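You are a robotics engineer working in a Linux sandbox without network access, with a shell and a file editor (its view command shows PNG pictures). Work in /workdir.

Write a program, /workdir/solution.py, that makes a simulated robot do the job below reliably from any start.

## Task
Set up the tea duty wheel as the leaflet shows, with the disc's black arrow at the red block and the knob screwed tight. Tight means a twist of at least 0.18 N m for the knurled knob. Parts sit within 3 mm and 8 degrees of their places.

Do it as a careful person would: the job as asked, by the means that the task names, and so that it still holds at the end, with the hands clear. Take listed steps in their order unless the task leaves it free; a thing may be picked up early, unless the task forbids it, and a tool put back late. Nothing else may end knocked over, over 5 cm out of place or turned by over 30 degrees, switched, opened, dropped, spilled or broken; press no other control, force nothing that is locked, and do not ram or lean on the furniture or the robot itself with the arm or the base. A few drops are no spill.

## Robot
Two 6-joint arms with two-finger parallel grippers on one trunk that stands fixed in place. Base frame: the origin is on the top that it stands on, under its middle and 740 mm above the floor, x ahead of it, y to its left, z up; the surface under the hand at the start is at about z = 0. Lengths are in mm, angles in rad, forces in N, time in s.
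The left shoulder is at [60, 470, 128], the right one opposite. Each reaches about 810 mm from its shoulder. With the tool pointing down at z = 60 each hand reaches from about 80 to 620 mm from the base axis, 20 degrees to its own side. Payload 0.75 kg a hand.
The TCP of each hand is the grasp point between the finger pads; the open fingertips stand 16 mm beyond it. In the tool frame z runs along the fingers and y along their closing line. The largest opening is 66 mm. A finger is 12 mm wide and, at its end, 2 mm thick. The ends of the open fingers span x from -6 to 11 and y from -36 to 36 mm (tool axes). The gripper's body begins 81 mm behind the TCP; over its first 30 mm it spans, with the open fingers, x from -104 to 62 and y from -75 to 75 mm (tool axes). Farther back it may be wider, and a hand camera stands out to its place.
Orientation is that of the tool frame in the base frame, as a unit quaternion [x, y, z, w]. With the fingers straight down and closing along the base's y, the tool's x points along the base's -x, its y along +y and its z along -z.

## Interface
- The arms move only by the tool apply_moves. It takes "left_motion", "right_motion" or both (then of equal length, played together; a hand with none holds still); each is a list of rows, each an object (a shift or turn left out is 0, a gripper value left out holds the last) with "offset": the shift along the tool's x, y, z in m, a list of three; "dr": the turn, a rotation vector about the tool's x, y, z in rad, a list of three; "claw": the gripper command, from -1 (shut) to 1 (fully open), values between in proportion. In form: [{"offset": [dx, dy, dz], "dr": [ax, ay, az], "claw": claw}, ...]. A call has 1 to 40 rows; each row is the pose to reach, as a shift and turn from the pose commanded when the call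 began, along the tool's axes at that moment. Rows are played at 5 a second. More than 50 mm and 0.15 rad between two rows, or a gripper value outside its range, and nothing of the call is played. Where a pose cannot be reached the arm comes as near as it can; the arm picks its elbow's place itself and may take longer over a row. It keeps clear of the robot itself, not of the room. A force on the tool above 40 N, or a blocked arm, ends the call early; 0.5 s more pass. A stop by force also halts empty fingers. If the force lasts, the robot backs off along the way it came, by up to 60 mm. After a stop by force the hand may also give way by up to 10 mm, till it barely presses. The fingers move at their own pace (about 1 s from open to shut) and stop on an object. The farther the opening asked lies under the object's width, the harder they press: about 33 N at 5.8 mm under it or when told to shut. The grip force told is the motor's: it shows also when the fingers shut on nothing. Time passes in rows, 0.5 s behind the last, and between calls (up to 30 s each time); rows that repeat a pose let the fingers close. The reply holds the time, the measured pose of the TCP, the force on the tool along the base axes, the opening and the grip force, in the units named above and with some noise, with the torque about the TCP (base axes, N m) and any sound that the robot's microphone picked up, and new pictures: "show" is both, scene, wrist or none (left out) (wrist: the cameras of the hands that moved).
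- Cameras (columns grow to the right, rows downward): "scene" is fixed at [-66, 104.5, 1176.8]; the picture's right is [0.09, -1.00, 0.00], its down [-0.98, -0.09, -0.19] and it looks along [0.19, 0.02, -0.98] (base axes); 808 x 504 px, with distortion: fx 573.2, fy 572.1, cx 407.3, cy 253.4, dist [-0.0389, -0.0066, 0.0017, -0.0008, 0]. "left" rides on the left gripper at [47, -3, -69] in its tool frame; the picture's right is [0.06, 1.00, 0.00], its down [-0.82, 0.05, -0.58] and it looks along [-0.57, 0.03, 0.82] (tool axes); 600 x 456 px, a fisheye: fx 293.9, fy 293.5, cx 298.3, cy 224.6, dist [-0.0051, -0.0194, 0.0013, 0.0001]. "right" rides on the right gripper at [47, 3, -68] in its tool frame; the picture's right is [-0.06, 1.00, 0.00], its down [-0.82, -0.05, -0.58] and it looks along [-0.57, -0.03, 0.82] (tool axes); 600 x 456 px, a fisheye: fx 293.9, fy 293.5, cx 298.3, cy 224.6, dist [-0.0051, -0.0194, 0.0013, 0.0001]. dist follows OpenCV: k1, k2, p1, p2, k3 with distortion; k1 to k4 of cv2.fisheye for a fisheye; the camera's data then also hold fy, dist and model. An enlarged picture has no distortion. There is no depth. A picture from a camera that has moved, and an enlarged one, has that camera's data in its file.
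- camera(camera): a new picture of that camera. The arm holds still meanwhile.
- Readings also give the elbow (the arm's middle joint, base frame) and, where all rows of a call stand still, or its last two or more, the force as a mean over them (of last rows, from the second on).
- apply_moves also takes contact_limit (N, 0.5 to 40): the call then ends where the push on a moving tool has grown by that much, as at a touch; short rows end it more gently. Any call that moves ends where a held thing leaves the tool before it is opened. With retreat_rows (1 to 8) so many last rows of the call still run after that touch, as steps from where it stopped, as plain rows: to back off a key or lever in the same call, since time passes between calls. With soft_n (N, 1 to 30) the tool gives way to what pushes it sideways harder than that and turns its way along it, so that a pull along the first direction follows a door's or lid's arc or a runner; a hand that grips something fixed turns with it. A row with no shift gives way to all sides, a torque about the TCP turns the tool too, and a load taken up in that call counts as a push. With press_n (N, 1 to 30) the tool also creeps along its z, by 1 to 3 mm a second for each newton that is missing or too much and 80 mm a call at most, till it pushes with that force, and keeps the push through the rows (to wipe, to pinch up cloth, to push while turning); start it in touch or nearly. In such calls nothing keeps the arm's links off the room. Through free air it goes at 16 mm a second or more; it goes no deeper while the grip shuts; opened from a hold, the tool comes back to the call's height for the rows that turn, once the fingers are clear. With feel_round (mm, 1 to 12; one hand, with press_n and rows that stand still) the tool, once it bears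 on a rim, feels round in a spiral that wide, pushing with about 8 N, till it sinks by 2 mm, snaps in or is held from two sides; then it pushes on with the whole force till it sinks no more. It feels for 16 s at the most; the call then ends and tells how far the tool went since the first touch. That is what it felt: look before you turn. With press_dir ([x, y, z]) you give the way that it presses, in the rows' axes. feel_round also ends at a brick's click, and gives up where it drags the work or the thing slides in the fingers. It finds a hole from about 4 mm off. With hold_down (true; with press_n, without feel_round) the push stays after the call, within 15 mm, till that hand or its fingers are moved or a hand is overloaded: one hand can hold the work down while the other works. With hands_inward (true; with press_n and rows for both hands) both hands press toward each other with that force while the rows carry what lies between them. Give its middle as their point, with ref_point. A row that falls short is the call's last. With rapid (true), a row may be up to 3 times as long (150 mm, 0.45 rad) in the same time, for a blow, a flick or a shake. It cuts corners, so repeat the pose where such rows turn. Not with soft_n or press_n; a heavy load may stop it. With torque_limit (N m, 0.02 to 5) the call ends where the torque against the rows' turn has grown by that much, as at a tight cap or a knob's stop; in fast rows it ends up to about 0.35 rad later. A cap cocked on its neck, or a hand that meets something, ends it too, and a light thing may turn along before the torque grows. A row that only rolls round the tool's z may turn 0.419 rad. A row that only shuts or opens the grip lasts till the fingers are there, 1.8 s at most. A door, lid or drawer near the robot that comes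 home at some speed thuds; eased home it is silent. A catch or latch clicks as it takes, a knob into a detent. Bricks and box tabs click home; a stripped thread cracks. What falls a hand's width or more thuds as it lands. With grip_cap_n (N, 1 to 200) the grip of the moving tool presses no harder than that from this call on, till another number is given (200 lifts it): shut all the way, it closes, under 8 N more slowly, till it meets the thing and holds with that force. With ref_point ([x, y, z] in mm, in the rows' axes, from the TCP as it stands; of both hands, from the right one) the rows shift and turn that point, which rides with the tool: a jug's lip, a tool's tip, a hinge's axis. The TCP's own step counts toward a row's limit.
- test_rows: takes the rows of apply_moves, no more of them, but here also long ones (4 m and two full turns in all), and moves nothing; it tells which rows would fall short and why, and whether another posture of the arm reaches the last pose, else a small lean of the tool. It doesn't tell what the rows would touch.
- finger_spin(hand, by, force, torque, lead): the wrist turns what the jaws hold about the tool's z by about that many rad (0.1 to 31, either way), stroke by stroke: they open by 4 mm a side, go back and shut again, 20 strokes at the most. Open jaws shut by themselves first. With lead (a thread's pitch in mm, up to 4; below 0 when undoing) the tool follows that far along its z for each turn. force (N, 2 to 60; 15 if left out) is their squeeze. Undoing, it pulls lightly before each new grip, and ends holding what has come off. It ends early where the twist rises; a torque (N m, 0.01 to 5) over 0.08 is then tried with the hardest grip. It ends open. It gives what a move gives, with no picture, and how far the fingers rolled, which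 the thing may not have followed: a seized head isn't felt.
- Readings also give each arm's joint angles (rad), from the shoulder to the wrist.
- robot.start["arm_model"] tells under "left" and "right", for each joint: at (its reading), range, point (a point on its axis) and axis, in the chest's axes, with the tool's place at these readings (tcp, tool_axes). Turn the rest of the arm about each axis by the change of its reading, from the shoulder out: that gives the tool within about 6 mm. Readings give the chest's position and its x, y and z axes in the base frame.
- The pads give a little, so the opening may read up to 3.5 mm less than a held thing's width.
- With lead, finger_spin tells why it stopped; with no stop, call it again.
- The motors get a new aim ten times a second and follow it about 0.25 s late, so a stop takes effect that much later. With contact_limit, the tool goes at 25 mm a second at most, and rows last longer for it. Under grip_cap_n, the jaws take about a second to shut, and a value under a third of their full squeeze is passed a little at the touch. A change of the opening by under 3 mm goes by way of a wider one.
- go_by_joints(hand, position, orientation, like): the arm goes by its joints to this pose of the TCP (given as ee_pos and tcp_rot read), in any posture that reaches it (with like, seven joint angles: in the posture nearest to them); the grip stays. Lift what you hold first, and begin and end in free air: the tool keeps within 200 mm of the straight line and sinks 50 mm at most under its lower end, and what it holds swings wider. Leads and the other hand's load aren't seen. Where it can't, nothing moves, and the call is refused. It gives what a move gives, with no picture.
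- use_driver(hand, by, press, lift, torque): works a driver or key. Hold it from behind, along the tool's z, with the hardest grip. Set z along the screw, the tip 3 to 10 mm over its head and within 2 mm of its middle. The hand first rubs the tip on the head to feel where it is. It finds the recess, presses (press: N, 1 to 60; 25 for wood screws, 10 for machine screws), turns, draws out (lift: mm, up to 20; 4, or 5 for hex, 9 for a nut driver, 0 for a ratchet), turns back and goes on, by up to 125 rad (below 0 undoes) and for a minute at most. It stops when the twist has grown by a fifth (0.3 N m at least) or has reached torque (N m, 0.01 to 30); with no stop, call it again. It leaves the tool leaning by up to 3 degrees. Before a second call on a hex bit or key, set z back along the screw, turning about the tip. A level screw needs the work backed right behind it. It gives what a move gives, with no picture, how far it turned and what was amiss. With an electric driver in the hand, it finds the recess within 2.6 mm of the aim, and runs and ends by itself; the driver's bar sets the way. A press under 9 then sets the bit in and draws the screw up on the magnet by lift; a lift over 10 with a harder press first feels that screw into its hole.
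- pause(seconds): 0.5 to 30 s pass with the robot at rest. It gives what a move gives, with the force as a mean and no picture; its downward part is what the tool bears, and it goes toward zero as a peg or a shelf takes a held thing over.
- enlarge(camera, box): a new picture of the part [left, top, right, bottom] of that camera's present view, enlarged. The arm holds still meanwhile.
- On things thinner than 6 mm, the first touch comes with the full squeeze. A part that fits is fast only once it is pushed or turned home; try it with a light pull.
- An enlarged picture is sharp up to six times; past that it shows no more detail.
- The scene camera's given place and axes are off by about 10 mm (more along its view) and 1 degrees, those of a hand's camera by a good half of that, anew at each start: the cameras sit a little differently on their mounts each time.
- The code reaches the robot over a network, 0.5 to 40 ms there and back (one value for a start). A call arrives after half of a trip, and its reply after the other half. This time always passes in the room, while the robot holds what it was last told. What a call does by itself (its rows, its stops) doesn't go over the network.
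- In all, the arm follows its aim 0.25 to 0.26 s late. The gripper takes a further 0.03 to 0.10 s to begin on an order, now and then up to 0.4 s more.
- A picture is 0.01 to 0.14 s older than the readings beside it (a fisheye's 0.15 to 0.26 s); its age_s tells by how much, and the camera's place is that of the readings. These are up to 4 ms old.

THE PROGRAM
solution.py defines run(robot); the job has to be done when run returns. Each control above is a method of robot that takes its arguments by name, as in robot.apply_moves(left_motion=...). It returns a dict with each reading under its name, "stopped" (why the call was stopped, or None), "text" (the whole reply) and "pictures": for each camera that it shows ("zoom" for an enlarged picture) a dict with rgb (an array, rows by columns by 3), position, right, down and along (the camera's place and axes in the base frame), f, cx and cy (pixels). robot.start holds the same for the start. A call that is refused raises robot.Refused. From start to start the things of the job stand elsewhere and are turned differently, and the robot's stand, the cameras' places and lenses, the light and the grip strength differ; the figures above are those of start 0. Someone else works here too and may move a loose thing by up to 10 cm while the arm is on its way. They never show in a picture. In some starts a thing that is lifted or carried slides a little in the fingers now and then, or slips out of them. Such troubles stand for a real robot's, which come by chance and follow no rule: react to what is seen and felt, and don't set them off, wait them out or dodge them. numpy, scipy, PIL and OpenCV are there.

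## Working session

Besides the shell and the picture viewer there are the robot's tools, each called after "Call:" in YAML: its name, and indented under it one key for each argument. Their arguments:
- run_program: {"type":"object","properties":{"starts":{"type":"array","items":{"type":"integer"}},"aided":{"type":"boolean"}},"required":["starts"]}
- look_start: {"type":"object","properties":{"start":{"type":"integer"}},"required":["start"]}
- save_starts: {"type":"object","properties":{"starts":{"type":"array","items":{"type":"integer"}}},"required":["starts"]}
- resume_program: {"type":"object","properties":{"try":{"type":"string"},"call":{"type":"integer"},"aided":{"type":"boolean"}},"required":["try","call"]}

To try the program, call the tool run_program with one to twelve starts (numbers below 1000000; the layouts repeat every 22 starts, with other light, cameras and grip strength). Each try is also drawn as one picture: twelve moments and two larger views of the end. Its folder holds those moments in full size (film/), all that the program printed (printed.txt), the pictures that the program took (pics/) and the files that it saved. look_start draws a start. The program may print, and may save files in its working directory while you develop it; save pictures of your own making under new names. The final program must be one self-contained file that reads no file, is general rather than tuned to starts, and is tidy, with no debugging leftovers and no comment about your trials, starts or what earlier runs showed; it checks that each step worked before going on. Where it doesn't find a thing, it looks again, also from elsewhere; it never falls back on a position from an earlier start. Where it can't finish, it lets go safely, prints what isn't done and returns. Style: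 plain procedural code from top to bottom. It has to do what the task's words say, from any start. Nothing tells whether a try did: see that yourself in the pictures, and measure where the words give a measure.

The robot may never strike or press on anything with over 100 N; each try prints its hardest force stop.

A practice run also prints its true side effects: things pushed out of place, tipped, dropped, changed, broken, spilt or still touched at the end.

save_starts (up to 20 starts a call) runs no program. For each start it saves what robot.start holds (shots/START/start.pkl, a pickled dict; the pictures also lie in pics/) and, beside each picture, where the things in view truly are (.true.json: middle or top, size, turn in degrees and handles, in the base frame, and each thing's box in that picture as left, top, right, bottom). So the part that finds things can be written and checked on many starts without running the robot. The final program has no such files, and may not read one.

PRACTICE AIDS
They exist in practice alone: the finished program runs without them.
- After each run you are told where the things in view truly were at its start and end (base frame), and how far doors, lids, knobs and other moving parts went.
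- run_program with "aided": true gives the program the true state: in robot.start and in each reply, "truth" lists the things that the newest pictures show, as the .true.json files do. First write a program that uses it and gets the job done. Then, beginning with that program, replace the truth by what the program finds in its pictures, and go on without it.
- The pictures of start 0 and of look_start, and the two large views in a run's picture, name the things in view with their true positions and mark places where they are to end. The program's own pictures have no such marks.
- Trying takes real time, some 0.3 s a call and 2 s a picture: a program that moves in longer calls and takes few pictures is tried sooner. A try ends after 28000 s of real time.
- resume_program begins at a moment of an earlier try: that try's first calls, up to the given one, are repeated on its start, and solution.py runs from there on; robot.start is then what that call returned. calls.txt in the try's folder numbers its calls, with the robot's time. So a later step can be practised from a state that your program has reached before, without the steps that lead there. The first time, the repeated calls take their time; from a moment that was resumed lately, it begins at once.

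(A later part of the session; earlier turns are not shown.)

```bash
cd /workdir; ls; wc -l src/*.py
```

```text
dev
mk
pics
py
runs
shots
solution.py
src
start0
  199 src/a_head.py
  185 src/b_motion.py
  389 src/c_view.py
  271 src/d_find.py
  148 src/e_plan.py
  213 src/f_handle.py
  149 src/g_main.py
 1554 total
```

```bash
cd /workdir; cat src/a_head.py src/b_motion.py
```

```text
"""Set up the tea duty wheel: six name blocks, spacer, disc, washer and knob.

Each arm first calibrates itself and its hand camera on the wheel base. Parts are found in the hand
cameras' pictures by fitting their outlines, and are measured again in the fingers before they go in.
Poses are 4 x 4 matrices in the base frame; lengths are in mm.
"""
from itertools import product
from types import SimpleNamespace

import cv2
import numpy as np
from numpy.linalg import inv, norm
from scipy.ndimage import gaussian_filter1d
from scipy.optimize import least_squares
from scipy.spatial.transform import Rotation

DEG = np.pi / 180
X, Y, Z = np.eye(3)

# The leaflet: pockets counter-clockwise from the one nearest the robot, and the order of the steps.
POCKET_ORDER = ["red", "yellow", "green", "blue", "purple", "orange"]
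BLOCK_STEPS = ["green", "yellow", "red", "orange", "purple", "blue"]
POST_STEPS = ["spacer", "disc", "washer", "knob"]
RINGS = ["spacer", "washer", "knob"]

# The base has its origin in the middle of its top face, a part in the middle of its body.
BOARD_TOP = 10.0
BASE_TOP = 26.0
BASE_RADIUS = 105.0
BASE_CHAMFER = 2.1
POST_HEIGHT = 49.0
POCKET_CORNERS = np.array([[63.4, -17.6, 0], [94.3, -26.5, 0], [94.3, 26.5, 0], [63.4, 17.6, 0]])
POCKET_MIDDLE = 78.85
POCKET_DEPTH = 8.0
BLOCK_HEIGHT = 25.0
BLOCK_CORNERS = np.array([[x, y, z] for z in (12.5, -11.2) for x, y in [(-26, -15), (26, -15), (17.3, 15), (-17.3, 15)]])
BLOCK_FACES = np.array([[0, 1, 2, 3], [7, 6, 5, 4], [1, 0, 4, 5], [2, 1, 5, 6], [3, 2, 6, 7], [0, 3, 7, 4]])
BLOCK_NORMALS = np.array([Z, -Z, -Y, [0.96, 0.28, 0], Y, [-0.96, 0.28, 0]])
ROUND_PARTS = {"spacer": (16.0, 10.0), "disc": (18.0, 18.0), "washer": (12.0, 9.0), "knob": (12.3, 17.0)}
HOLE_RADIUS = 4.4
DISC_RADIUS = 58.0
DISC_FACE = -3.0
ARROW_POINTS = np.array([[x, y * (54 - x), DISC_FACE] for x in range(41, 52, 2) for y in (-0.5, 0, 0.5)])
THREAD_PITCH = 1.25
LEAFLET_SIDE = 170.0
LEAFLET_TOP = 280.0

# Hue and its tolerance in degrees, and the least saturation; the board's colour is log R/G and log B/G.
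COLOURS = {"red": (1, 11, 0.18), "orange": (25, 13, 0.33), "yellow": (56, 16, 0.29), "green": (125, 25, 0.18),
           "blue": (217, 25, 0.17), "purple": (272, 22, 0.22), "washer": (337, 21, 0.12)}
WOOD_SATURATION = 0.52
BOARD_CHROMA = np.array([-0.27, 0.0])

WIDEST_OPENING = 66.0
FINGER_TIP = np.array([3.0, 0, 16.2])
APPROACH = 45.0
WRIST_SWING = 2.6
TIGHT_TWIST = 0.23
SLACK = np.array([1, 4, 4, 1, 2, 1]) / 1000
JOINTS = [0, 1, 3, 4, 5, 6]


class Setback(Exception):
    """A step went wrong and has to be taken up again."""


# ---------------------------------------------------------------- geometry

def pose(rotation=np.eye(3), position=(0, 0, 0)):
    """A pose, or a stack of poses, from rotation matrices and positions."""
    result = np.zeros(np.broadcast_shapes(np.shape(rotation)[:-2], np.shape(position)[:-1]) + (4, 4))
    result[..., :3, :3] = rotation
    result[..., :3, 3] = position
    result[..., 3, 3] = 1
    return result


def shift(vector):
    return pose(position=vector)


def turn(vector):
    return pose(Rotation.from_rotvec(vector).as_matrix())


def align(start, end):
    """The shortest turn that takes one direction to another."""
    axis = np.cross(start, end)
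    return turn(unit(axis) * np.arctan2(norm(axis), start @ end))


def nudge(step):
    """The pose given by a rotation vector followed by a position."""
    return shift(step[..., 3:]) @ turn(step[..., :3])


def difference(start, end):
    """Rotation vector and position of one pose in the frame of another."""
    change = inv(start) @ end
    return np.r_[Rotation.from_matrix(change[:3, :3]).as_rotvec(), change[:3, 3]]


def transform(frame, points):
    return np.asarray(points) @ np.swapaxes(frame[..., :3, :3], -1, -2) + frame[..., None, :3, 3]


def unit(vectors):
    return vectors / (norm(vectors, axis=-1, keepdims=True) + 1e-9)


def wrap(angle, period=2 * np.pi):
    return (angle + period / 2) % period - period / 2


def heading(frame):
    return np.arctan2(frame[1, 0], frame[0, 0])


def tilt(frame):
    return np.arccos(np.clip(frame[..., 2, 2], -1, 1))


def circle(radius, height, count=16):
    angles = np.arange(count) * 2 * np.pi / count
    return np.c_[radius * np.cos(angles), radius * np.sin(angles), np.full(count, height)]


def hand_down(position, yaw, pitch=0.0, roll=0.0):
    """A tool pose with the fingers down; at zero yaw they close along the base's y."""
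    return shift(position) @ turn(Z * yaw) @ turn(Y * (np.pi + pitch)) @ turn(X * roll)


# ---------------------------------------------------------------- kinematics

def forward(arm, joints, with_jacobian=False):
    frame, points, axes = np.eye(4), [], []
    for point, axis, angle in zip(arm.joint_points, arm.joint_axes, joints - arm.joints_at):
        points.append(transform(frame, [point])[0])
        axes.append(frame[:3, :3] @ axis)
        rotation = cv2.Rodrigues(axis * angle)[0]
        frame = frame @ pose(rotation, point - rotation @ point)
    tool = frame @ arm.tool_at
    if with_jacobian:
        return tool, np.hstack([axes, np.cross(axes, tool[:3, 3] - np.array(points))]).T
    return tool


def inverse(arm, tool):
    """The elbow-up joint angles for a tool pose."""
    wrist = tool[:3, 3] - 200 * tool[:3, 2] - arm.joint_points[0]
    azimuth, yaw = np.arctan2(wrist[1], wrist[0]), np.arctan2(-tool[0, 1], tool[1, 1])
    sense = arm.joint_axes[0, 2]
    joints = np.array([azimuth * sense, 0.3, 1.4, 0, 1.5, (azimuth - yaw) * sense])
    for _ in range(30):
        reached, jacobian = forward(arm, joints, True)
        error = (difference(reached, tool).reshape(2, 3) @ reached[:3, :3].T).ravel()
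        step = np.linalg.lstsq(jacobian, error, rcond=None)[0]
        joints += step * min(1, 0.4 / (abs(step).max() + 1e-9))
        if abs(step).max() < 1e-6:
            break
    return wrap(joints)


def tool_pose(arm):
    """Where the tool truly is: the reading, corrected by the calibrated joint offsets."""
    return forward(arm, arm.joints + arm.offsets)


def joints_for(arm, tool):
    """The joint readings at which the tool truly has this pose."""
    return wrap(inverse(arm, tool) - arm.offsets)


def read_pose(reply, side):
    return pose(Rotation.from_quat(reply[side + "_tcp_rot"]).as_matrix(), reply[side + "_ee_pos"])


def camera_pose(picture):
    axes = np.array([picture["right"], picture["down"], picture["along"]], float).T
    return pose(Rotation.from_matrix(axes).as_matrix(), picture["position"])


def make_arm(robot, side, world):
    start = robot.start
    model, chest = start["arm_model"][side], np.array(start["chest position"])
    tool_axes = Rotation.from_matrix(np.array(model["tool_axes"]).T).as_matrix()
    given_mount = inv(read_pose(start, side)) @ camera_pose(start["pictures"][side])
    arm = SimpleNamespace(
        robot=robot, world=world, side=side, sign=1 if side == "left" else -1,
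        joint_points=np.array(model["point"])[JOINTS] + chest, joint_axes=unit(np.array(model["axis"])[JOINTS]),
        joints_at=np.array(model["at"])[JOINTS], limits=np.array(model["range"])[JOINTS],
        tool_at=pose(tool_axes, model["tcp"] + chest), lens=start["pictures"][side],
        given_mount=given_mount, mount=given_mount, offsets=np.zeros(6), calibrated=False,
        wrist_sense=np.sign(np.array(model["axis"][-1]) @ tool_axes[:, 2]), cast=np.zeros(3, np.float32), holding=None)
    take_readings(arm, start)
    lose_aim(arm)
    return arm


# ---------------------------------------------------------------- moving an arm

def lead(arm, joints, directions):
    """How far the soft joints must be aimed beyond these readings, against weight and friction."""
    tool = forward(arm, joints)
    reach = norm((tool[:3, 3] - 200 * tool[:3, 2] - arm.joint_points[0])[:2]) / 1000 - 0.4
    friction = np.array([2, 12 + 30 * reach, 7, 2.5, 3, 3])
    return (0.85 * friction * directions - np.eye(6)[1] * (9 + 56 * reach)) / 1000


def rows_for(arm, aims):
    start, spin, rows = forward(arm, arm.aim), np.zeros(3), []
    for aim in aims:
        step = difference(start, forward(arm, aim))
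        spin = min(step[:3], step[:3] - 2 * np.pi * unit(step[:3]), key=lambda option: norm(option - spin))
        rows.append({"dr": spin.tolist(), "offset": (step[3:] / 1000).tolist()})
    return rows


def aims_for(arm, path):
    """The aims that lead the arm through these joint readings, and the ways its joints last turn."""
    aims, previous, directions = [], arm.joints, arm.directions
    for joints in path:
        turning = abs(joints - previous) > SLACK
        directions, previous = np.where(turning, np.sign(joints - previous), directions), np.where(turning, joints, previous)
        aims.append(joints + arm.extra_lead + lead(arm, joints, directions))
    return aims, directions


def take_readings(arm, reply):
    arm.joints = inverse(arm, read_pose(reply, arm.side))
    arm.opening = reply[arm.side + "_gripper_width"]


def lose_aim(arm):
    """After a call that ended in its own way, take the aim to be where the arm rests."""
    arm.directions, arm.extra_lead = np.zeros(6), np.zeros(6)
    arm.aim = arm.joints + lead(arm, arm.joints, arm.directions)


def follow(arm, path, touching=False):
    """Move through these joint readings. In free air, learn from where the arm comes to rest."""
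    aims, arm.directions = aims_for(arm, path)
    steps = [arm.aim]
    for aim in aims:
        change = difference(forward(arm, steps[-1]), forward(arm, aim))
        count = int(max(abs(aim - steps[-1]).max() / 0.125, norm(change[:3]) / 0.13, norm(change[3:]) / 35)) + 1
        steps += list(np.linspace(steps[-1], aim, count + 1)[1:])
    steps = steps[1:] + [steps[-1]] * 3
    for first in range(0, len(steps), 24):
        chunk = steps[first:first + 24]
        reply = arm.robot.apply_moves(**{arm.side + "_motion": rows_for(arm, chunk)})
        take_readings(arm, reply)
        arm.aim = chunk[-1]
        if reply["stopped"] or "out of reach" in reply["text"]:
            lose_aim(arm)
            raise Setback(f"the {arm.side} arm stopped: {reply['stopped'] or 'out of reach'}")
    if not touching:
        arm.extra_lead = arm.extra_lead + (path[-1] - arm.joints) / 2


def line_path(arm, start, end):
    change = difference(start, end)
    count = int(max(norm(change[3:]) / 8, norm(change[:3]) / 0.1)) + 1
    return [joints_for(arm, start @ nudge(change * (step + 1) / count)) for step in range(count)]


def glide(arm, goal, touching=False):
    follow(arm, line_path(arm, tool_pose(arm), goal), touching)


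def rise(arm, height, touching=False):
    glide(arm, shift(Z * height) @ tool_pose(arm), touching)


def wrist_angle(arm):
    return arm.joints[5] * arm.wrist_sense


def roll(arm, angle, step, **limit):
    """Turn the hand clockwise about its axis; returns whether the twist has reached the limit."""
    count = int(abs(angle) / step) + 1
    rows = [{"dr": [0, 0, float(angle * min(row, count) / count)]} for row in range(1, count + 3)]
    reply = arm.robot.apply_moves(**{arm.side + "_motion": rows}, **limit)
    take_readings(arm, reply)
    arm.aim = arm.aim + np.eye(6)[5] * angle * arm.wrist_sense
    if reply["stopped"] or "out of reach" in reply["text"]:
        arm.aim = arm.joints
        if "torque" not in (reply["stopped"] or ""):
            raise Setback(f"the {arm.side} wrist stopped: {reply['stopped'] or 'out of reach'}")
    return bool(reply["stopped"])


def in_range(arm, tool, least_elbow=0.45):
    joints = joints_for(arm, tool)
    return (joints[2] > least_elbow and (joints > arm.limits[:, 0] + 0.07).all() and (joints < arm.limits[:, 1] - 0.07).all()
            and abs(joints[3]) < 1.5 and norm(difference(forward(arm, joints + arm.offsets), tool)) < 0.01)


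def hand_points(opening):
    """Points on the fingers and on the underside of the gripper's body, in the tool frame."""
    fingers = [[x, side * (opening / 2 + y), z] for side in (-1, 1) for front, back, thickness, z in
               [(9, -2, 2, 16.2), (11, -6, 8, 5), (13, -12, 16, -10), (18, -20, 32, -40)]
               for x in (front, back) for y in (0, thickness)]
    body = [[x, y, -76] for x in (-104, -50, 0, 62) for y in (-60, 0, 60)] + [[0, -75, -76], [0, 75, -76], [55, 0, -58]]
    return np.array(fingers + body, float)


def lifted_clear(arm, tool):
    """The pose, raised if need be until hand and load pass over everything on the table."""
    points, radius = hand_points(arm.opening), 35
    if arm.holding:
        points = np.vstack([points, transform(arm.holding.pose, body_points(arm.holding.name))])
        radius = DISC_RADIUS if arm.holding.name == "disc" else radius
    gap = norm((transform(tool, [FINGER_TIP])[0] - arm.world.base[:3, 3])[:2]) - radius
    floor = np.interp(gap, [17, 42], [100, 66])
    return shift(Z * max(0, floor - transform(tool, points)[:, 2].min())) @ tool


def sweep_path(arm, start, end):
    """From one pose to another by the joints, over the things on the table."""
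    first, last = joints_for(arm, start) + arm.offsets, joints_for(arm, end) + arm.offsets
    count = int(max(norm(end[:3, 3] - start[:3, 3]) / 25, abs(last - first).max() / 0.12)) + 1
    poses = []
    for share in np.linspace(0, 1, count + 1):
        tool = forward(arm, first + (last - first) * share)
        tool[2, 3] = start[2, 3] + (end[2, 3] - start[2, 3]) * share
        poses.append(lifted_clear(arm, tool))
    if not all(in_range(arm, tool, 0.33) for tool in poses[1:]):
        return None
    return line_path(arm, start, poses[0]) + [joints_for(arm, tool) for tool in poses[1:]] + line_path(arm, poses[-1], end)


def home_pose(arm):
    return hand_down([290, 240 * arm.sign, 190], -45 * DEG * arm.sign)


def permitted(arm, path):
    """Whether the robot itself would play this path to its end."""
    aims = aims_for(arm, path)[0]
    tested = [aims[round(k)] for k in np.linspace(0, len(aims) - 1, min(len(aims), 40))]
    return "every row is in reach" in arm.robot.test_rows(**{arm.side + "_motion": rows_for(arm, tested)})["text"]


def route(arm, goal, beyond=None):
    """A path to the goal, from which the straight way on to a pose beyond is open too; else None."""
    ends = [goal] if beyond is None else [goal, beyond]
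    if not all(in_range(arm, end) for end in ends):
        return None
    for stops in ([tool_pose(arm), goal], [tool_pose(arm), home_pose(arm), goal]):
        legs = [sweep_path(arm, start, end) for start, end in zip(stops, stops[1:])]
        if None not in legs and permitted(arm, sum(legs, []) + line_path(arm, goal, ends[-1])):
            return sum(legs, [])
    return None


def travel(arm, goals):
    """Go to the first of these poses that can be reached, and return it."""
    for goal in goals:
        path = route(arm, goal)
        if path:
            follow(arm, path)
            return goal
    raise Setback(f"the {arm.side} arm finds no way to where it should go")


def park(arm):
    travel(arm, [hand_down([290, y * arm.sign, 290], -20 * DEG * arm.sign) for y in (400, 350)])


def bring_into_play(arm):
    """Only one arm at a time works over the board."""
    if arm.world.active is not arm:
        park(arm.world.active)
    arm.world.active = arm


def set_opening(arm, opening):
    claw = float(np.clip(2 * opening / WIDEST_OPENING - 1, -1, 1))
    reply = arm.robot.apply_moves(**{arm.side + "_motion": [{"claw": claw}] * 3})
    take_readings(arm, reply)
    if reply["stopped"]:
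        lose_aim(arm)
```

```bash
cd /workdir; cat src/c_view.py
```

```text
# ---------------------------------------------------------------- pictures

def posed(arm, view):
    """The view with the true poses of tool and camera, as the arm's calibration has them."""
    tool = forward(arm, view.joints + arm.offsets)
    return SimpleNamespace(**{**vars(view), "tool": tool, "camera": tool @ arm.mount})


def make_view(arm, picture):
    """A picture as a pinhole view with logarithmic colours; free marks the pixels that show the table."""
    rgb, focal, centre = picture["rgb"], picture["f"], (picture["cx"], picture["cy"])
    valid = np.ones(rgb.shape[:2], np.uint8)
    if picture.get("model") == "fisheye":
        valid = cv2.circle(valid * 0, (round(centre[0]), round(centre[1])), 292, 1, -1)
        lens = np.array([[focal, 0, centre[0]], [0, picture["fy"], centre[1]], [0, 0, 1]])
        centre = (480, 370)
        pinhole = np.array([[focal, 0, centre[0]], [0, focal, centre[1]], [0, 0, 1]])
        maps = cv2.fisheye.initUndistortRectifyMap(
            lens, np.array(picture["dist"], float), np.eye(3), pinhole, (960, 560), cv2.CV_32FC1)
        rgb = cv2.remap(rgb, *maps, cv2.INTER_CUBIC, borderMode=cv2.BORDER_REPLICATE)
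        valid = cv2.remap(valid, *maps, cv2.INTER_NEAREST)
    view = posed(arm, SimpleNamespace(image=np.log(rgb.astype(np.float32) + 8) - arm.cast, focal=focal,
                                       centre=np.array(centre), joints=arm.joints, free=valid))
    fingers = [transform(view.tool, finger_points(arm.opening, side)) for side in (-1, 1)]
    return without(view, fingers, 1.0 if arm.calibrated else 8.0)


def hold_still(arm):
    """Pictures are older than the readings, so the arm must have come to rest."""
    take_readings(arm, arm.robot.pause(seconds=0.5))


def take_view(arm):
    hold_still(arm)
    return make_view(arm, arm.robot.camera(camera=arm.side)["pictures"][arm.side])


def take_closeup(arm, point, radius):
    """An enlarged view of what lies within the radius of a point."""
    hold_still(arm)
    lens = arm.lens
    seen = transform(inv(tool_pose(arm) @ arm.mount), [point])[0]
    middle = lens["f"] * np.arctan2(norm(seen[:2]), seen[2]) * unit(seen[:2]) + [lens["cx"], lens["cy"]]
    size = np.array(lens["rgb"].shape[1::-1])
    half = np.clip(lens["f"] * radius / norm(seen), 50, 200)
    middle = np.clip(middle, half, size - half)
    box = [int(value) for value in np.r_[middle - half, middle + half]]
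    return make_view(arm, arm.robot.enlarge(camera=arm.side, box=box)["pictures"]["zoom"])


def finger_points(opening, side):
    """Corners of the convex hull of one finger, in the tool frame."""
    corners = np.array([[8.8, 0, 16.2], [-1.8, 0, 16.2], [8.8, 1.5, 16.2], [-26, 6, -52], [18, 28, -34], [0, 70, -45]])
    return (corners + Y * opening / 2) * [1, side, 1]


def project(view, points):
    seen = transform(inv(view.camera), points)
    return view.focal * seen[..., :2] / np.maximum(seen[..., 2:], 1.0) + view.centre


def pixels_per_mm(view, point):
    return view.focal / max(transform(inv(view.camera), [point])[0, 2], 30)


def sample(image, pixels):
    grid = np.ascontiguousarray(pixels, np.float32).reshape(len(pixels), -1, 2)
    values = cv2.remap(image, grid, None, cv2.INTER_LINEAR)
    return values.reshape(pixels.shape[:-1] + image.shape[2:])


def without(view, bodies, margin=1.5):
    """The view with the pixels left out that these convex bodies cover."""
    free = view.free.copy()
    for body in bodies:
        grown = (body[:, None] + margin * np.vstack([np.eye(3), -np.eye(3)])).reshape(-1, 3)
        if transform(inv(view.camera), grown)[:, 2].max() > 10:
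            cv2.fillConvexPoly(free, cv2.convexHull(project(view, grown).round().astype(np.int32)), 0)
    return SimpleNamespace(**{**vars(view), "free": free})


def chroma(image):
    return image[..., [0, 2]] - image[..., 1:2]


# ---------------------------------------------------------------- outlines of the things

BRIGHTER = np.full(3, 1 / 3)
REDDER = np.array([1.0, -1, 0])
ANY_CHANGE = np.zeros(3)


def edges_between(start, end, spacing, contrast):
    """Rows of point, direction and contrast along a line.

    The contrast weighs the colour channels on the line's left against those on its right.
    """
    steps = np.linspace(0, 1, int(norm(end - start) / spacing) + 2)[1:-1]
    return np.array([np.r_[start + (end - start) * step, unit(end - start), contrast] for step in steps])


def edges_round(radius, height, count, contrast):
    outward = circle(1, 0, count)
    return np.hstack([circle(radius, height, count), np.cross(Z, outward), np.tile(contrast, (count, 1))])


def pocket_edges(index):
    corners = transform(turn(Z * index * 60 * DEG), POCKET_CORNERS)
    return np.vstack([edges_between(corners[k - 1], corners[k], 2.5, -BRIGHTER) for k in range(4)])


POCKET_EDGES = [pocket_edges(index) for index in range(6)]


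def seat(name):
    """Where a part belongs, in the frame of the base."""
    if name in POCKET_ORDER:
        return (turn(Z * POCKET_ORDER.index(name) * 60 * DEG) @ shift([POCKET_MIDDLE, 0, BLOCK_HEIGHT / 2 - POCKET_DEPTH])
                @ turn(Z * 90 * DEG))
    heights = [ROUND_PARTS[part][1] for part in POST_STEPS[:POST_STEPS.index(name) + 1]]
    return shift(Z * (sum(heights) - heights[-1] / 2))


def behind_parts(points, eye, placed):
    """Which points of the base the placed parts hide from the eye."""
    hidden = np.zeros(len(points), bool)
    for name in placed:
        body = transform(seat(name), body_points(name))
        heights = np.linspace(max(body[:, 2].min(), 0), body[:, 2].max(), 5)
        shares = (heights - points[:, 2:]) / (eye[2] - points[:, 2:])
        x, y, _ = transform(inv(seat(name)), points[:, None] + shares[..., None] * (eye - points)[:, None]).T
        if name in POCKET_ORDER:
            inside = (abs(y) < 16.5) & (abs(x) < 23.2 - 0.29 * y)
        else:
            inside = np.hypot(x, y) < norm(body[:, :2], axis=1).max() + 1.5
        hidden |= (inside.T & (shares > 0)).any(1)
    return hidden


def base_edges(eye, placed):
    """The rim and the mouths of the empty pockets, as seen from the eye; in a full wheel, the blocks' tops."""
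    rim = edges_round(BASE_RADIUS - BASE_CHAMFER, 0, 180, REDDER)
    outward = unit(rim[:, :3])
    chamfer_seen = ((eye - rim[:, :3]) * (outward + Z)).sum(1) > 0
    rim[:, :3] += chamfer_seen[:, None] * (outward - Z) * BASE_CHAMFER
    wall_seen = ((eye - rim[:, :3]) * outward).sum(1) > 0
    pockets = [edges for edges, name in zip(POCKET_EDGES, POCKET_ORDER) if name not in placed]
    if not pockets:
        for name in POCKET_ORDER:
            corners = transform(seat(name), BLOCK_CORNERS[:4])
            pockets += [edges_between(corners[k - 1], corners[k], 5, ANY_CHANGE) for k in range(4)]
    edges = np.vstack([rim[~wall_seen]] + pockets)
    return edges[~behind_parts(edges[:, :3], eye, placed)]


def body_points(name):
    """Corners of a part's convex hull, in its own frame."""
    if name in POCKET_ORDER:
        return BLOCK_CORNERS
    radius, height = ROUND_PARTS[name]
    if name == "disc":
        return np.vstack([circle(radius, height / 2), circle(DISC_RADIUS, DISC_FACE), circle(DISC_RADIUS, -height / 2)])
    return np.vstack([circle(radius, height / 2), circle(radius, -height / 2)])


def face_edges(name, count):
    """The circles on top of a round part."""
    radius, height = ROUND_PARTS[name]
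    edges = [edges_round(radius, height / 2, count, ANY_CHANGE), edges_round(HOLE_RADIUS, height / 2, count // 2, ANY_CHANGE)]
    if name == "disc":
        edges.append(edges_round(DISC_RADIUS, DISC_FACE, 2 * count, ANY_CHANGE))
    return np.vstack(edges)


def block_edges(name, eye):
    """The edges of the faces that the eye sees; on the silhouette the block's colour must end."""
    facing = (unit(eye - BLOCK_CORNERS[BLOCK_FACES].mean(1)) * BLOCK_NORMALS).sum(1)
    sides = {(face[k - 1], face[k]) for face in BLOCK_FACES[facing > 0.03] for k in range(4)}
    colour = 1.2 * np.cos((COLOURS[name][0] - np.array([0, 120, 240])) * DEG)
    return np.vstack([edges_between(BLOCK_CORNERS[a], BLOCK_CORNERS[b], 1.5, ANY_CHANGE if (b, a) in sides else colour)
                      for a, b in sorted(sides) if a < b or (b, a) not in sides])


def part_edges(name, eye):
    """The edges of a part that show from the eye, in the part's frame."""
    if name in POCKET_ORDER:
        return block_edges(name, eye)
    edges = face_edges(name, 60)
    if name in ("spacer", "washer"):
        radius, height = ROUND_PARTS[name]
        foot = edges_round(radius, -height / 2, 60, ANY_CHANGE)
        edges = np.vstack([edges, foot[(unit(eye - foot[:, :3]) * foot[:, :3] * [1, 1, 0]).sum(1) > 0.1 * radius]])
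    return edges


# ---------------------------------------------------------------- fitting outlines to pictures

def find_edges(view, frame, edges, reach):
    """Search across each edge, within reach (mm), for the best step in the picture."""
    pixels = project(view, transform(frame, edges[:, :3]))
    along = unit(project(view, transform(frame, edges[:, :3] + 0.1 * edges[:, 3:6])) - pixels)
    outward = np.c_[-along[:, 1], along[:, 0]]
    scale = pixels_per_mm(view, frame[:3, 3])
    spacing = max(0.5, reach * scale / 10)
    reach = max(2.0, reach * scale)
    count = int(reach / spacing) + 5
    across = np.arange(-count, count + 1) * spacing
    line = pixels[:, None] + across[:, None] * outward[:, None]
    patch = line[:, :, None] + np.linspace(-1, 1, 5)[:, None] * max(2, 0.6 * scale) * along[:, None, None]
    slope = -gaussian_filter1d(sample(view.image, patch).mean(2), 1.6, axis=1, order=1)
    signed = edges[:, 6:].any(1)
    strength = np.where(signed[:, None], np.einsum("nsc,nc->ns", slope, edges[:, 6:]), norm(slope, axis=2) / 2)
    free = sample(view.free, line) > 0
    peaks = (strength >= np.roll(strength, 1, 1)) & (strength > np.roll(strength, -1, 1)) & (abs(across) <= reach) & free
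    best = np.argmax(peaks * np.sqrt(np.maximum(strength, 0)) * np.exp(-(across / reach) ** 2), 1).clip(1, 2 * count - 1)
    rows = np.arange(len(edges))
    before, peak, after = (strength[rows, best + k] for k in (-1, 0, 1))
    offset = across[best] + spacing * np.clip((before - after) / np.minimum(2 * (before - 2 * peak + after), -1e-9), -1, 1)
    visible = free[:, count]
    weight = np.clip((peak - 0.004) / 0.015, 0, 1) * peaks[rows, best] * visible
    return SimpleNamespace(view=view, points=edges[:, :3], pixels=pixels + offset[:, None] * outward, outward=outward,
                           weight=weight, visible=visible, scale=scale)


def edge_errors(found, frame):
    """How far the found edges lie from those of the thing at this pose, in mm."""
    return np.concatenate([((project(f.view, transform(frame, f.points)) - f.pixels) * f.outward).sum(1) / f.scale
                           for f in found])


def fit_pose(views, edges_from, frame, reaches, spread=(0.3, 0.3, 0.3, 20, 20, 20)):
    """Fit a thing's pose to the views; spread is the freedom it has about the given pose, in its own axes.

    The result holds the pose, the share of the visible edges that match, and the number of those.
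    """
    prior, stiffness = frame, (0.5 / np.array(spread, float)) ** 2
    for reach in reaches:
        found = [find_edges(view, frame, edges_from((inv(frame) @ view.camera)[:3, 3]), reach) for view in views]
        weight = np.concatenate([f.weight for f in found])
        for softness in (0.5, 0.3, 0.2, 0.2):
            errors = edge_errors(found, frame)
            jacobian = np.array([edge_errors(found, frame @ nudge(1e-4 * step)) - errors for step in np.eye(6)]).T / 1e-4
            trust = weight / (1 + (errors / (softness * reach)) ** 2)
            pull = jacobian.T @ (trust * errors) + stiffness * difference(prior, frame)
            frame = frame @ nudge(-np.linalg.solve(jacobian.T @ (jacobian * trust[:, None]) + np.diag(stiffness), pull))
    limit = np.concatenate([np.full(len(f.weight), max(0.6 * reaches[-1], 0.8 / f.scale)) for f in found])
    matched = (abs(edge_errors(found, frame)) < limit) & (weight > 0.2)
    visible = sum(f.visible.sum() for f in found)
    return SimpleNamespace(pose=frame, share=matched.sum() / max(visible, 1), count=matched.sum(), found=found,
                           matched=matched, score=matched.sum() - visible / 3)


def direction_field(view, scale, tolerance):
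    """Per pixel, the doubled angle of the edges nearby, as a vector that saturates with their contrast."""
    fine = max(1.0, 0.25 * scale)
    smooth = cv2.GaussianBlur(view.image, (0, 0), fine)
    dx, dy = (cv2.Sobel(smooth, cv2.CV_32F, k, 1 - k) * fine / 8 for k in (1, 0))
    field = np.dstack([(dx * dx - dy * dy).sum(2), 2 * (dx * dy).sum(2)])
    field *= (view.free / ((dx * dx + dy * dy).sum(2) + 0.003))[..., None]
    return cv2.GaussianBlur(field, (0, 0), tolerance * scale)


def hunt(views, edges, frames, tolerances, up=Z, keep=150):
    """Breed the poses whose edges agree best with the views; returns them, the best first."""
    random = np.random.default_rng(0)
    size = norm(edges[:, :2], axis=1).max()
    for stage, tolerance in enumerate(tolerances):
        if stage:
            steps = random.normal(size=(40 * keep, 6)) * tolerance * np.repeat([1.5 / size, 1], 3)
            frames = np.concatenate([frames, np.tile(frames, (40, 1, 1)) @ nudge(steps)])
            frames = frames[frames[:, 2, :3] @ up > 0.4]
        scores = np.zeros(len(frames))
        for view in views:
            field = direction_field(view, pixels_per_mm(view, frames[:, :3, 3].mean(0)), tolerance)
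            for first in range(0, len(frames), 5000):
                batch = frames[first:first + 5000]
                pixels = project(view, transform(batch, edges[:, :3]))
                along = unit(project(view, transform(batch, edges[:, :3] + 0.1 * edges[:, 3:6])) - pixels)
                seen = sample(field, pixels)
                agreement = seen[..., 0] * (1 - 2 * along[..., 0] ** 2) - seen[..., 1] * 2 * along[..., 0] * along[..., 1]
                scores[first:first + 5000] += agreement.mean(1)
        frames = frames[np.argsort(-scores)[:keep]]
    return frames


def scatter(middle, extent, count, lean=0.0):
    """Poses strewn evenly through a box, turned any way about the vertical and leaning by up to the given angle."""
    random = np.random.default_rng(0)
    direction, angle = random.uniform(0, 2 * np.pi, count), random.uniform(0, lean, count)
    leans = np.c_[np.cos(direction), np.sin(direction), np.zeros(count)] * angle[:, None]
    spins = np.outer(random.uniform(0, 2 * np.pi, count), Z)
    return shift(middle + random.uniform(-1, 1, (count, 3)) * extent) @ turn(leans) @ turn(spins)


def renumbered(base, wanted_heading):
    """Of the base's six equal turns, the one nearest to the wanted heading."""
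    excess = heading(base) - wanted_heading
    return base @ turn(Z * (wrap(excess, 60 * DEG) - excess))


def hunt_base(view, middle, extent, wanted_heading, placed=()):
    """Fit the base, which is somewhere in a box."""
    rim = edges_round(BASE_RADIUS, -BASE_CHAMFER, 60, REDDER)
    frames = hunt([view], rim, scatter(middle, extent, 15000, 5 * DEG), (5, 3, 2))
    frames = (frames[:, None] @ turn(np.outer(np.arange(0, 60, 2) * DEG, Z))).reshape(-1, 4, 4)
    frames = hunt([view], base_edges(Z * 200, placed if len(placed) > 5 else ())[::3], frames, (2, 1.5, 1))
    return fit_pose([view], lambda eye: base_edges(eye, placed), renumbered(frames[0], wanted_heading),
                    (4, 2.5, 1.5, 1), (0.1, 0.1, 0.1, 20, 20, 20))


# ---------------------------------------------------------------- calibration on the base

# Shift from the base's middle (y toward the arm), then yaw (toward the arm's side), pitch and roll in degrees.
CALIBRATION_VIEWS = [(0, 0, 105, -90, 0, 0), (-10, 30, 105, 60, 0, 0), (45, 40, 120, 0, 20, 0), (-30, 60, 125, -60, -20, 0),
                     (0, 40, 125, -60, 0, 20), (20, 15, 115, -60, 0, -20), (0, 20, 95, -150, 0, 0), (0, 30, 90, -40, 0, 0),
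                     (0, 90, 170, 110, 10, 0), (10, 130, 190, -170, 5, 0)]


def solve_calibration(arms, sightings):
    """Set the joint offsets, camera mounts and base pose that explain the views; returns each view's error."""
    first = sightings[0][1].pose
    first = shift([*first[:2, 3], BASE_TOP]) @ turn(Z * heading(first))
    spread = np.r_[np.tile(np.r_[np.full(6, 2 * DEG), np.full(3, 0.4 * DEG), 4, 4, 7], 2), 1, 100, 100]
    marks = [fit.found[0].points[fit.matched][::8] for _, fit in sightings]
    targets = [project(fit.found[0].view, transform(fit.pose, points)) for (_, fit), points in zip(sightings, marks)]

    def errors(values):
        for arm, own in zip(arms, values[:24].reshape(2, 12)):
            arm.offsets, arm.mount = own[:6], arm.given_mount @ nudge(own[6:])
        base = arms[0].world.base = first @ nudge(np.r_[0, 0, values[24:], 0])
        result = []
        for (arm, fit), points, target in zip(sightings, marks, targets):
            view = posed(arm, fit.found[0].view)
            result.append((project(view, transform(base, points)) - target).ravel() / fit.found[0].scale)
        return result

    solution = least_squares(lambda values: np.concatenate(errors(values) + [values / spread]), np.zeros(27),
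                             x_scale=spread, loss="soft_l1")
    return np.array([np.sqrt(np.mean(error ** 2)) for error in errors(solution.x)])


def find_base(arm, wanted_heading, placed=()):
    """Look for the base from above, from several places if need be."""
    for x, y in [(250, 90), (330, 140), (190, 140)]:
        travel(arm, [hand_down([x, y * arm.sign, z], 0, 5 * DEG) for z in (220, 180)])
        fit = hunt_base(take_view(arm), np.array([240, 0, BASE_TOP]), [160, 160, 25], wanted_heading, placed)
        if fit.share > 0.6 and fit.count > 120:
            return fit
    raise Setback("the wheel base is not to be seen")


def balance_colours(arm, views):
    """Take the camera's colour cast from the board just beyond the base."""
    ring = circle(BASE_RADIUS + 25, BOARD_TOP - BASE_TOP, 90)
    ring = ring[ring[:, 0] > 20] + arm.world.base[:3, 3]
    pixels = [project(view, ring) for view in views]
    colours = [chroma(sample(view.image, spots))[sample(view.free, spots) > 0] for view, spots in zip(views, pixels)]
    arm.cast += np.insert(np.median(np.vstack(colours), 0) - BOARD_CHROMA, 1, 0).clip(-0.12, 0.12)


def calibrate(world):
    """The readings are some degrees off the true joints; views of the empty base tell by how much."""
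    sightings = []
    for arm in world.arms:
        bring_into_play(arm)
        first = find_base(arm, heading(world.base) if sightings else np.pi)
        world.base = first.pose
        sightings.append((arm, first))
        for x, y, z, yaw, pitch, roll in CALIBRATION_VIEWS:
            goals = [hand_down([*(first.pose[:2, 3] + [x, (y + nearer) * arm.sign]), BASE_TOP + z + 10],
                               yaw * arm.sign * DEG, pitch * DEG, roll * arm.sign * DEG) for nearer in (0, 25, 50, 75, 100)]
            goals = [goal for goal in goals if in_range(arm, goal, 0.6) and route(arm, goal)][:1]
            if goals:
                travel(arm, goals)
                fit = hunt_base(take_view(arm), first.pose[:3, 3], [45, 45, 25], heading(first.pose))
                sightings += [(arm, fit)] * bool(fit.share > 0.6 and fit.count > 120)
    while all(sum(seer is arm for seer, _ in sightings) >= 7 for arm in world.arms):
        errors = solve_calibration(world.arms, sightings)
        if errors.max() < 1.2:
            for arm in world.arms:
                arm.calibrated = True
                balance_colours(arm, [posed(arm, fit.found[0].view) for seer, fit in sightings if seer is arm])
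            return
        del sightings[np.argmax(errors)]
    for arm in world.arms:
        arm.offsets, arm.mount = np.zeros(6), arm.given_mount
    raise Setback("the views of the base do not agree")
```

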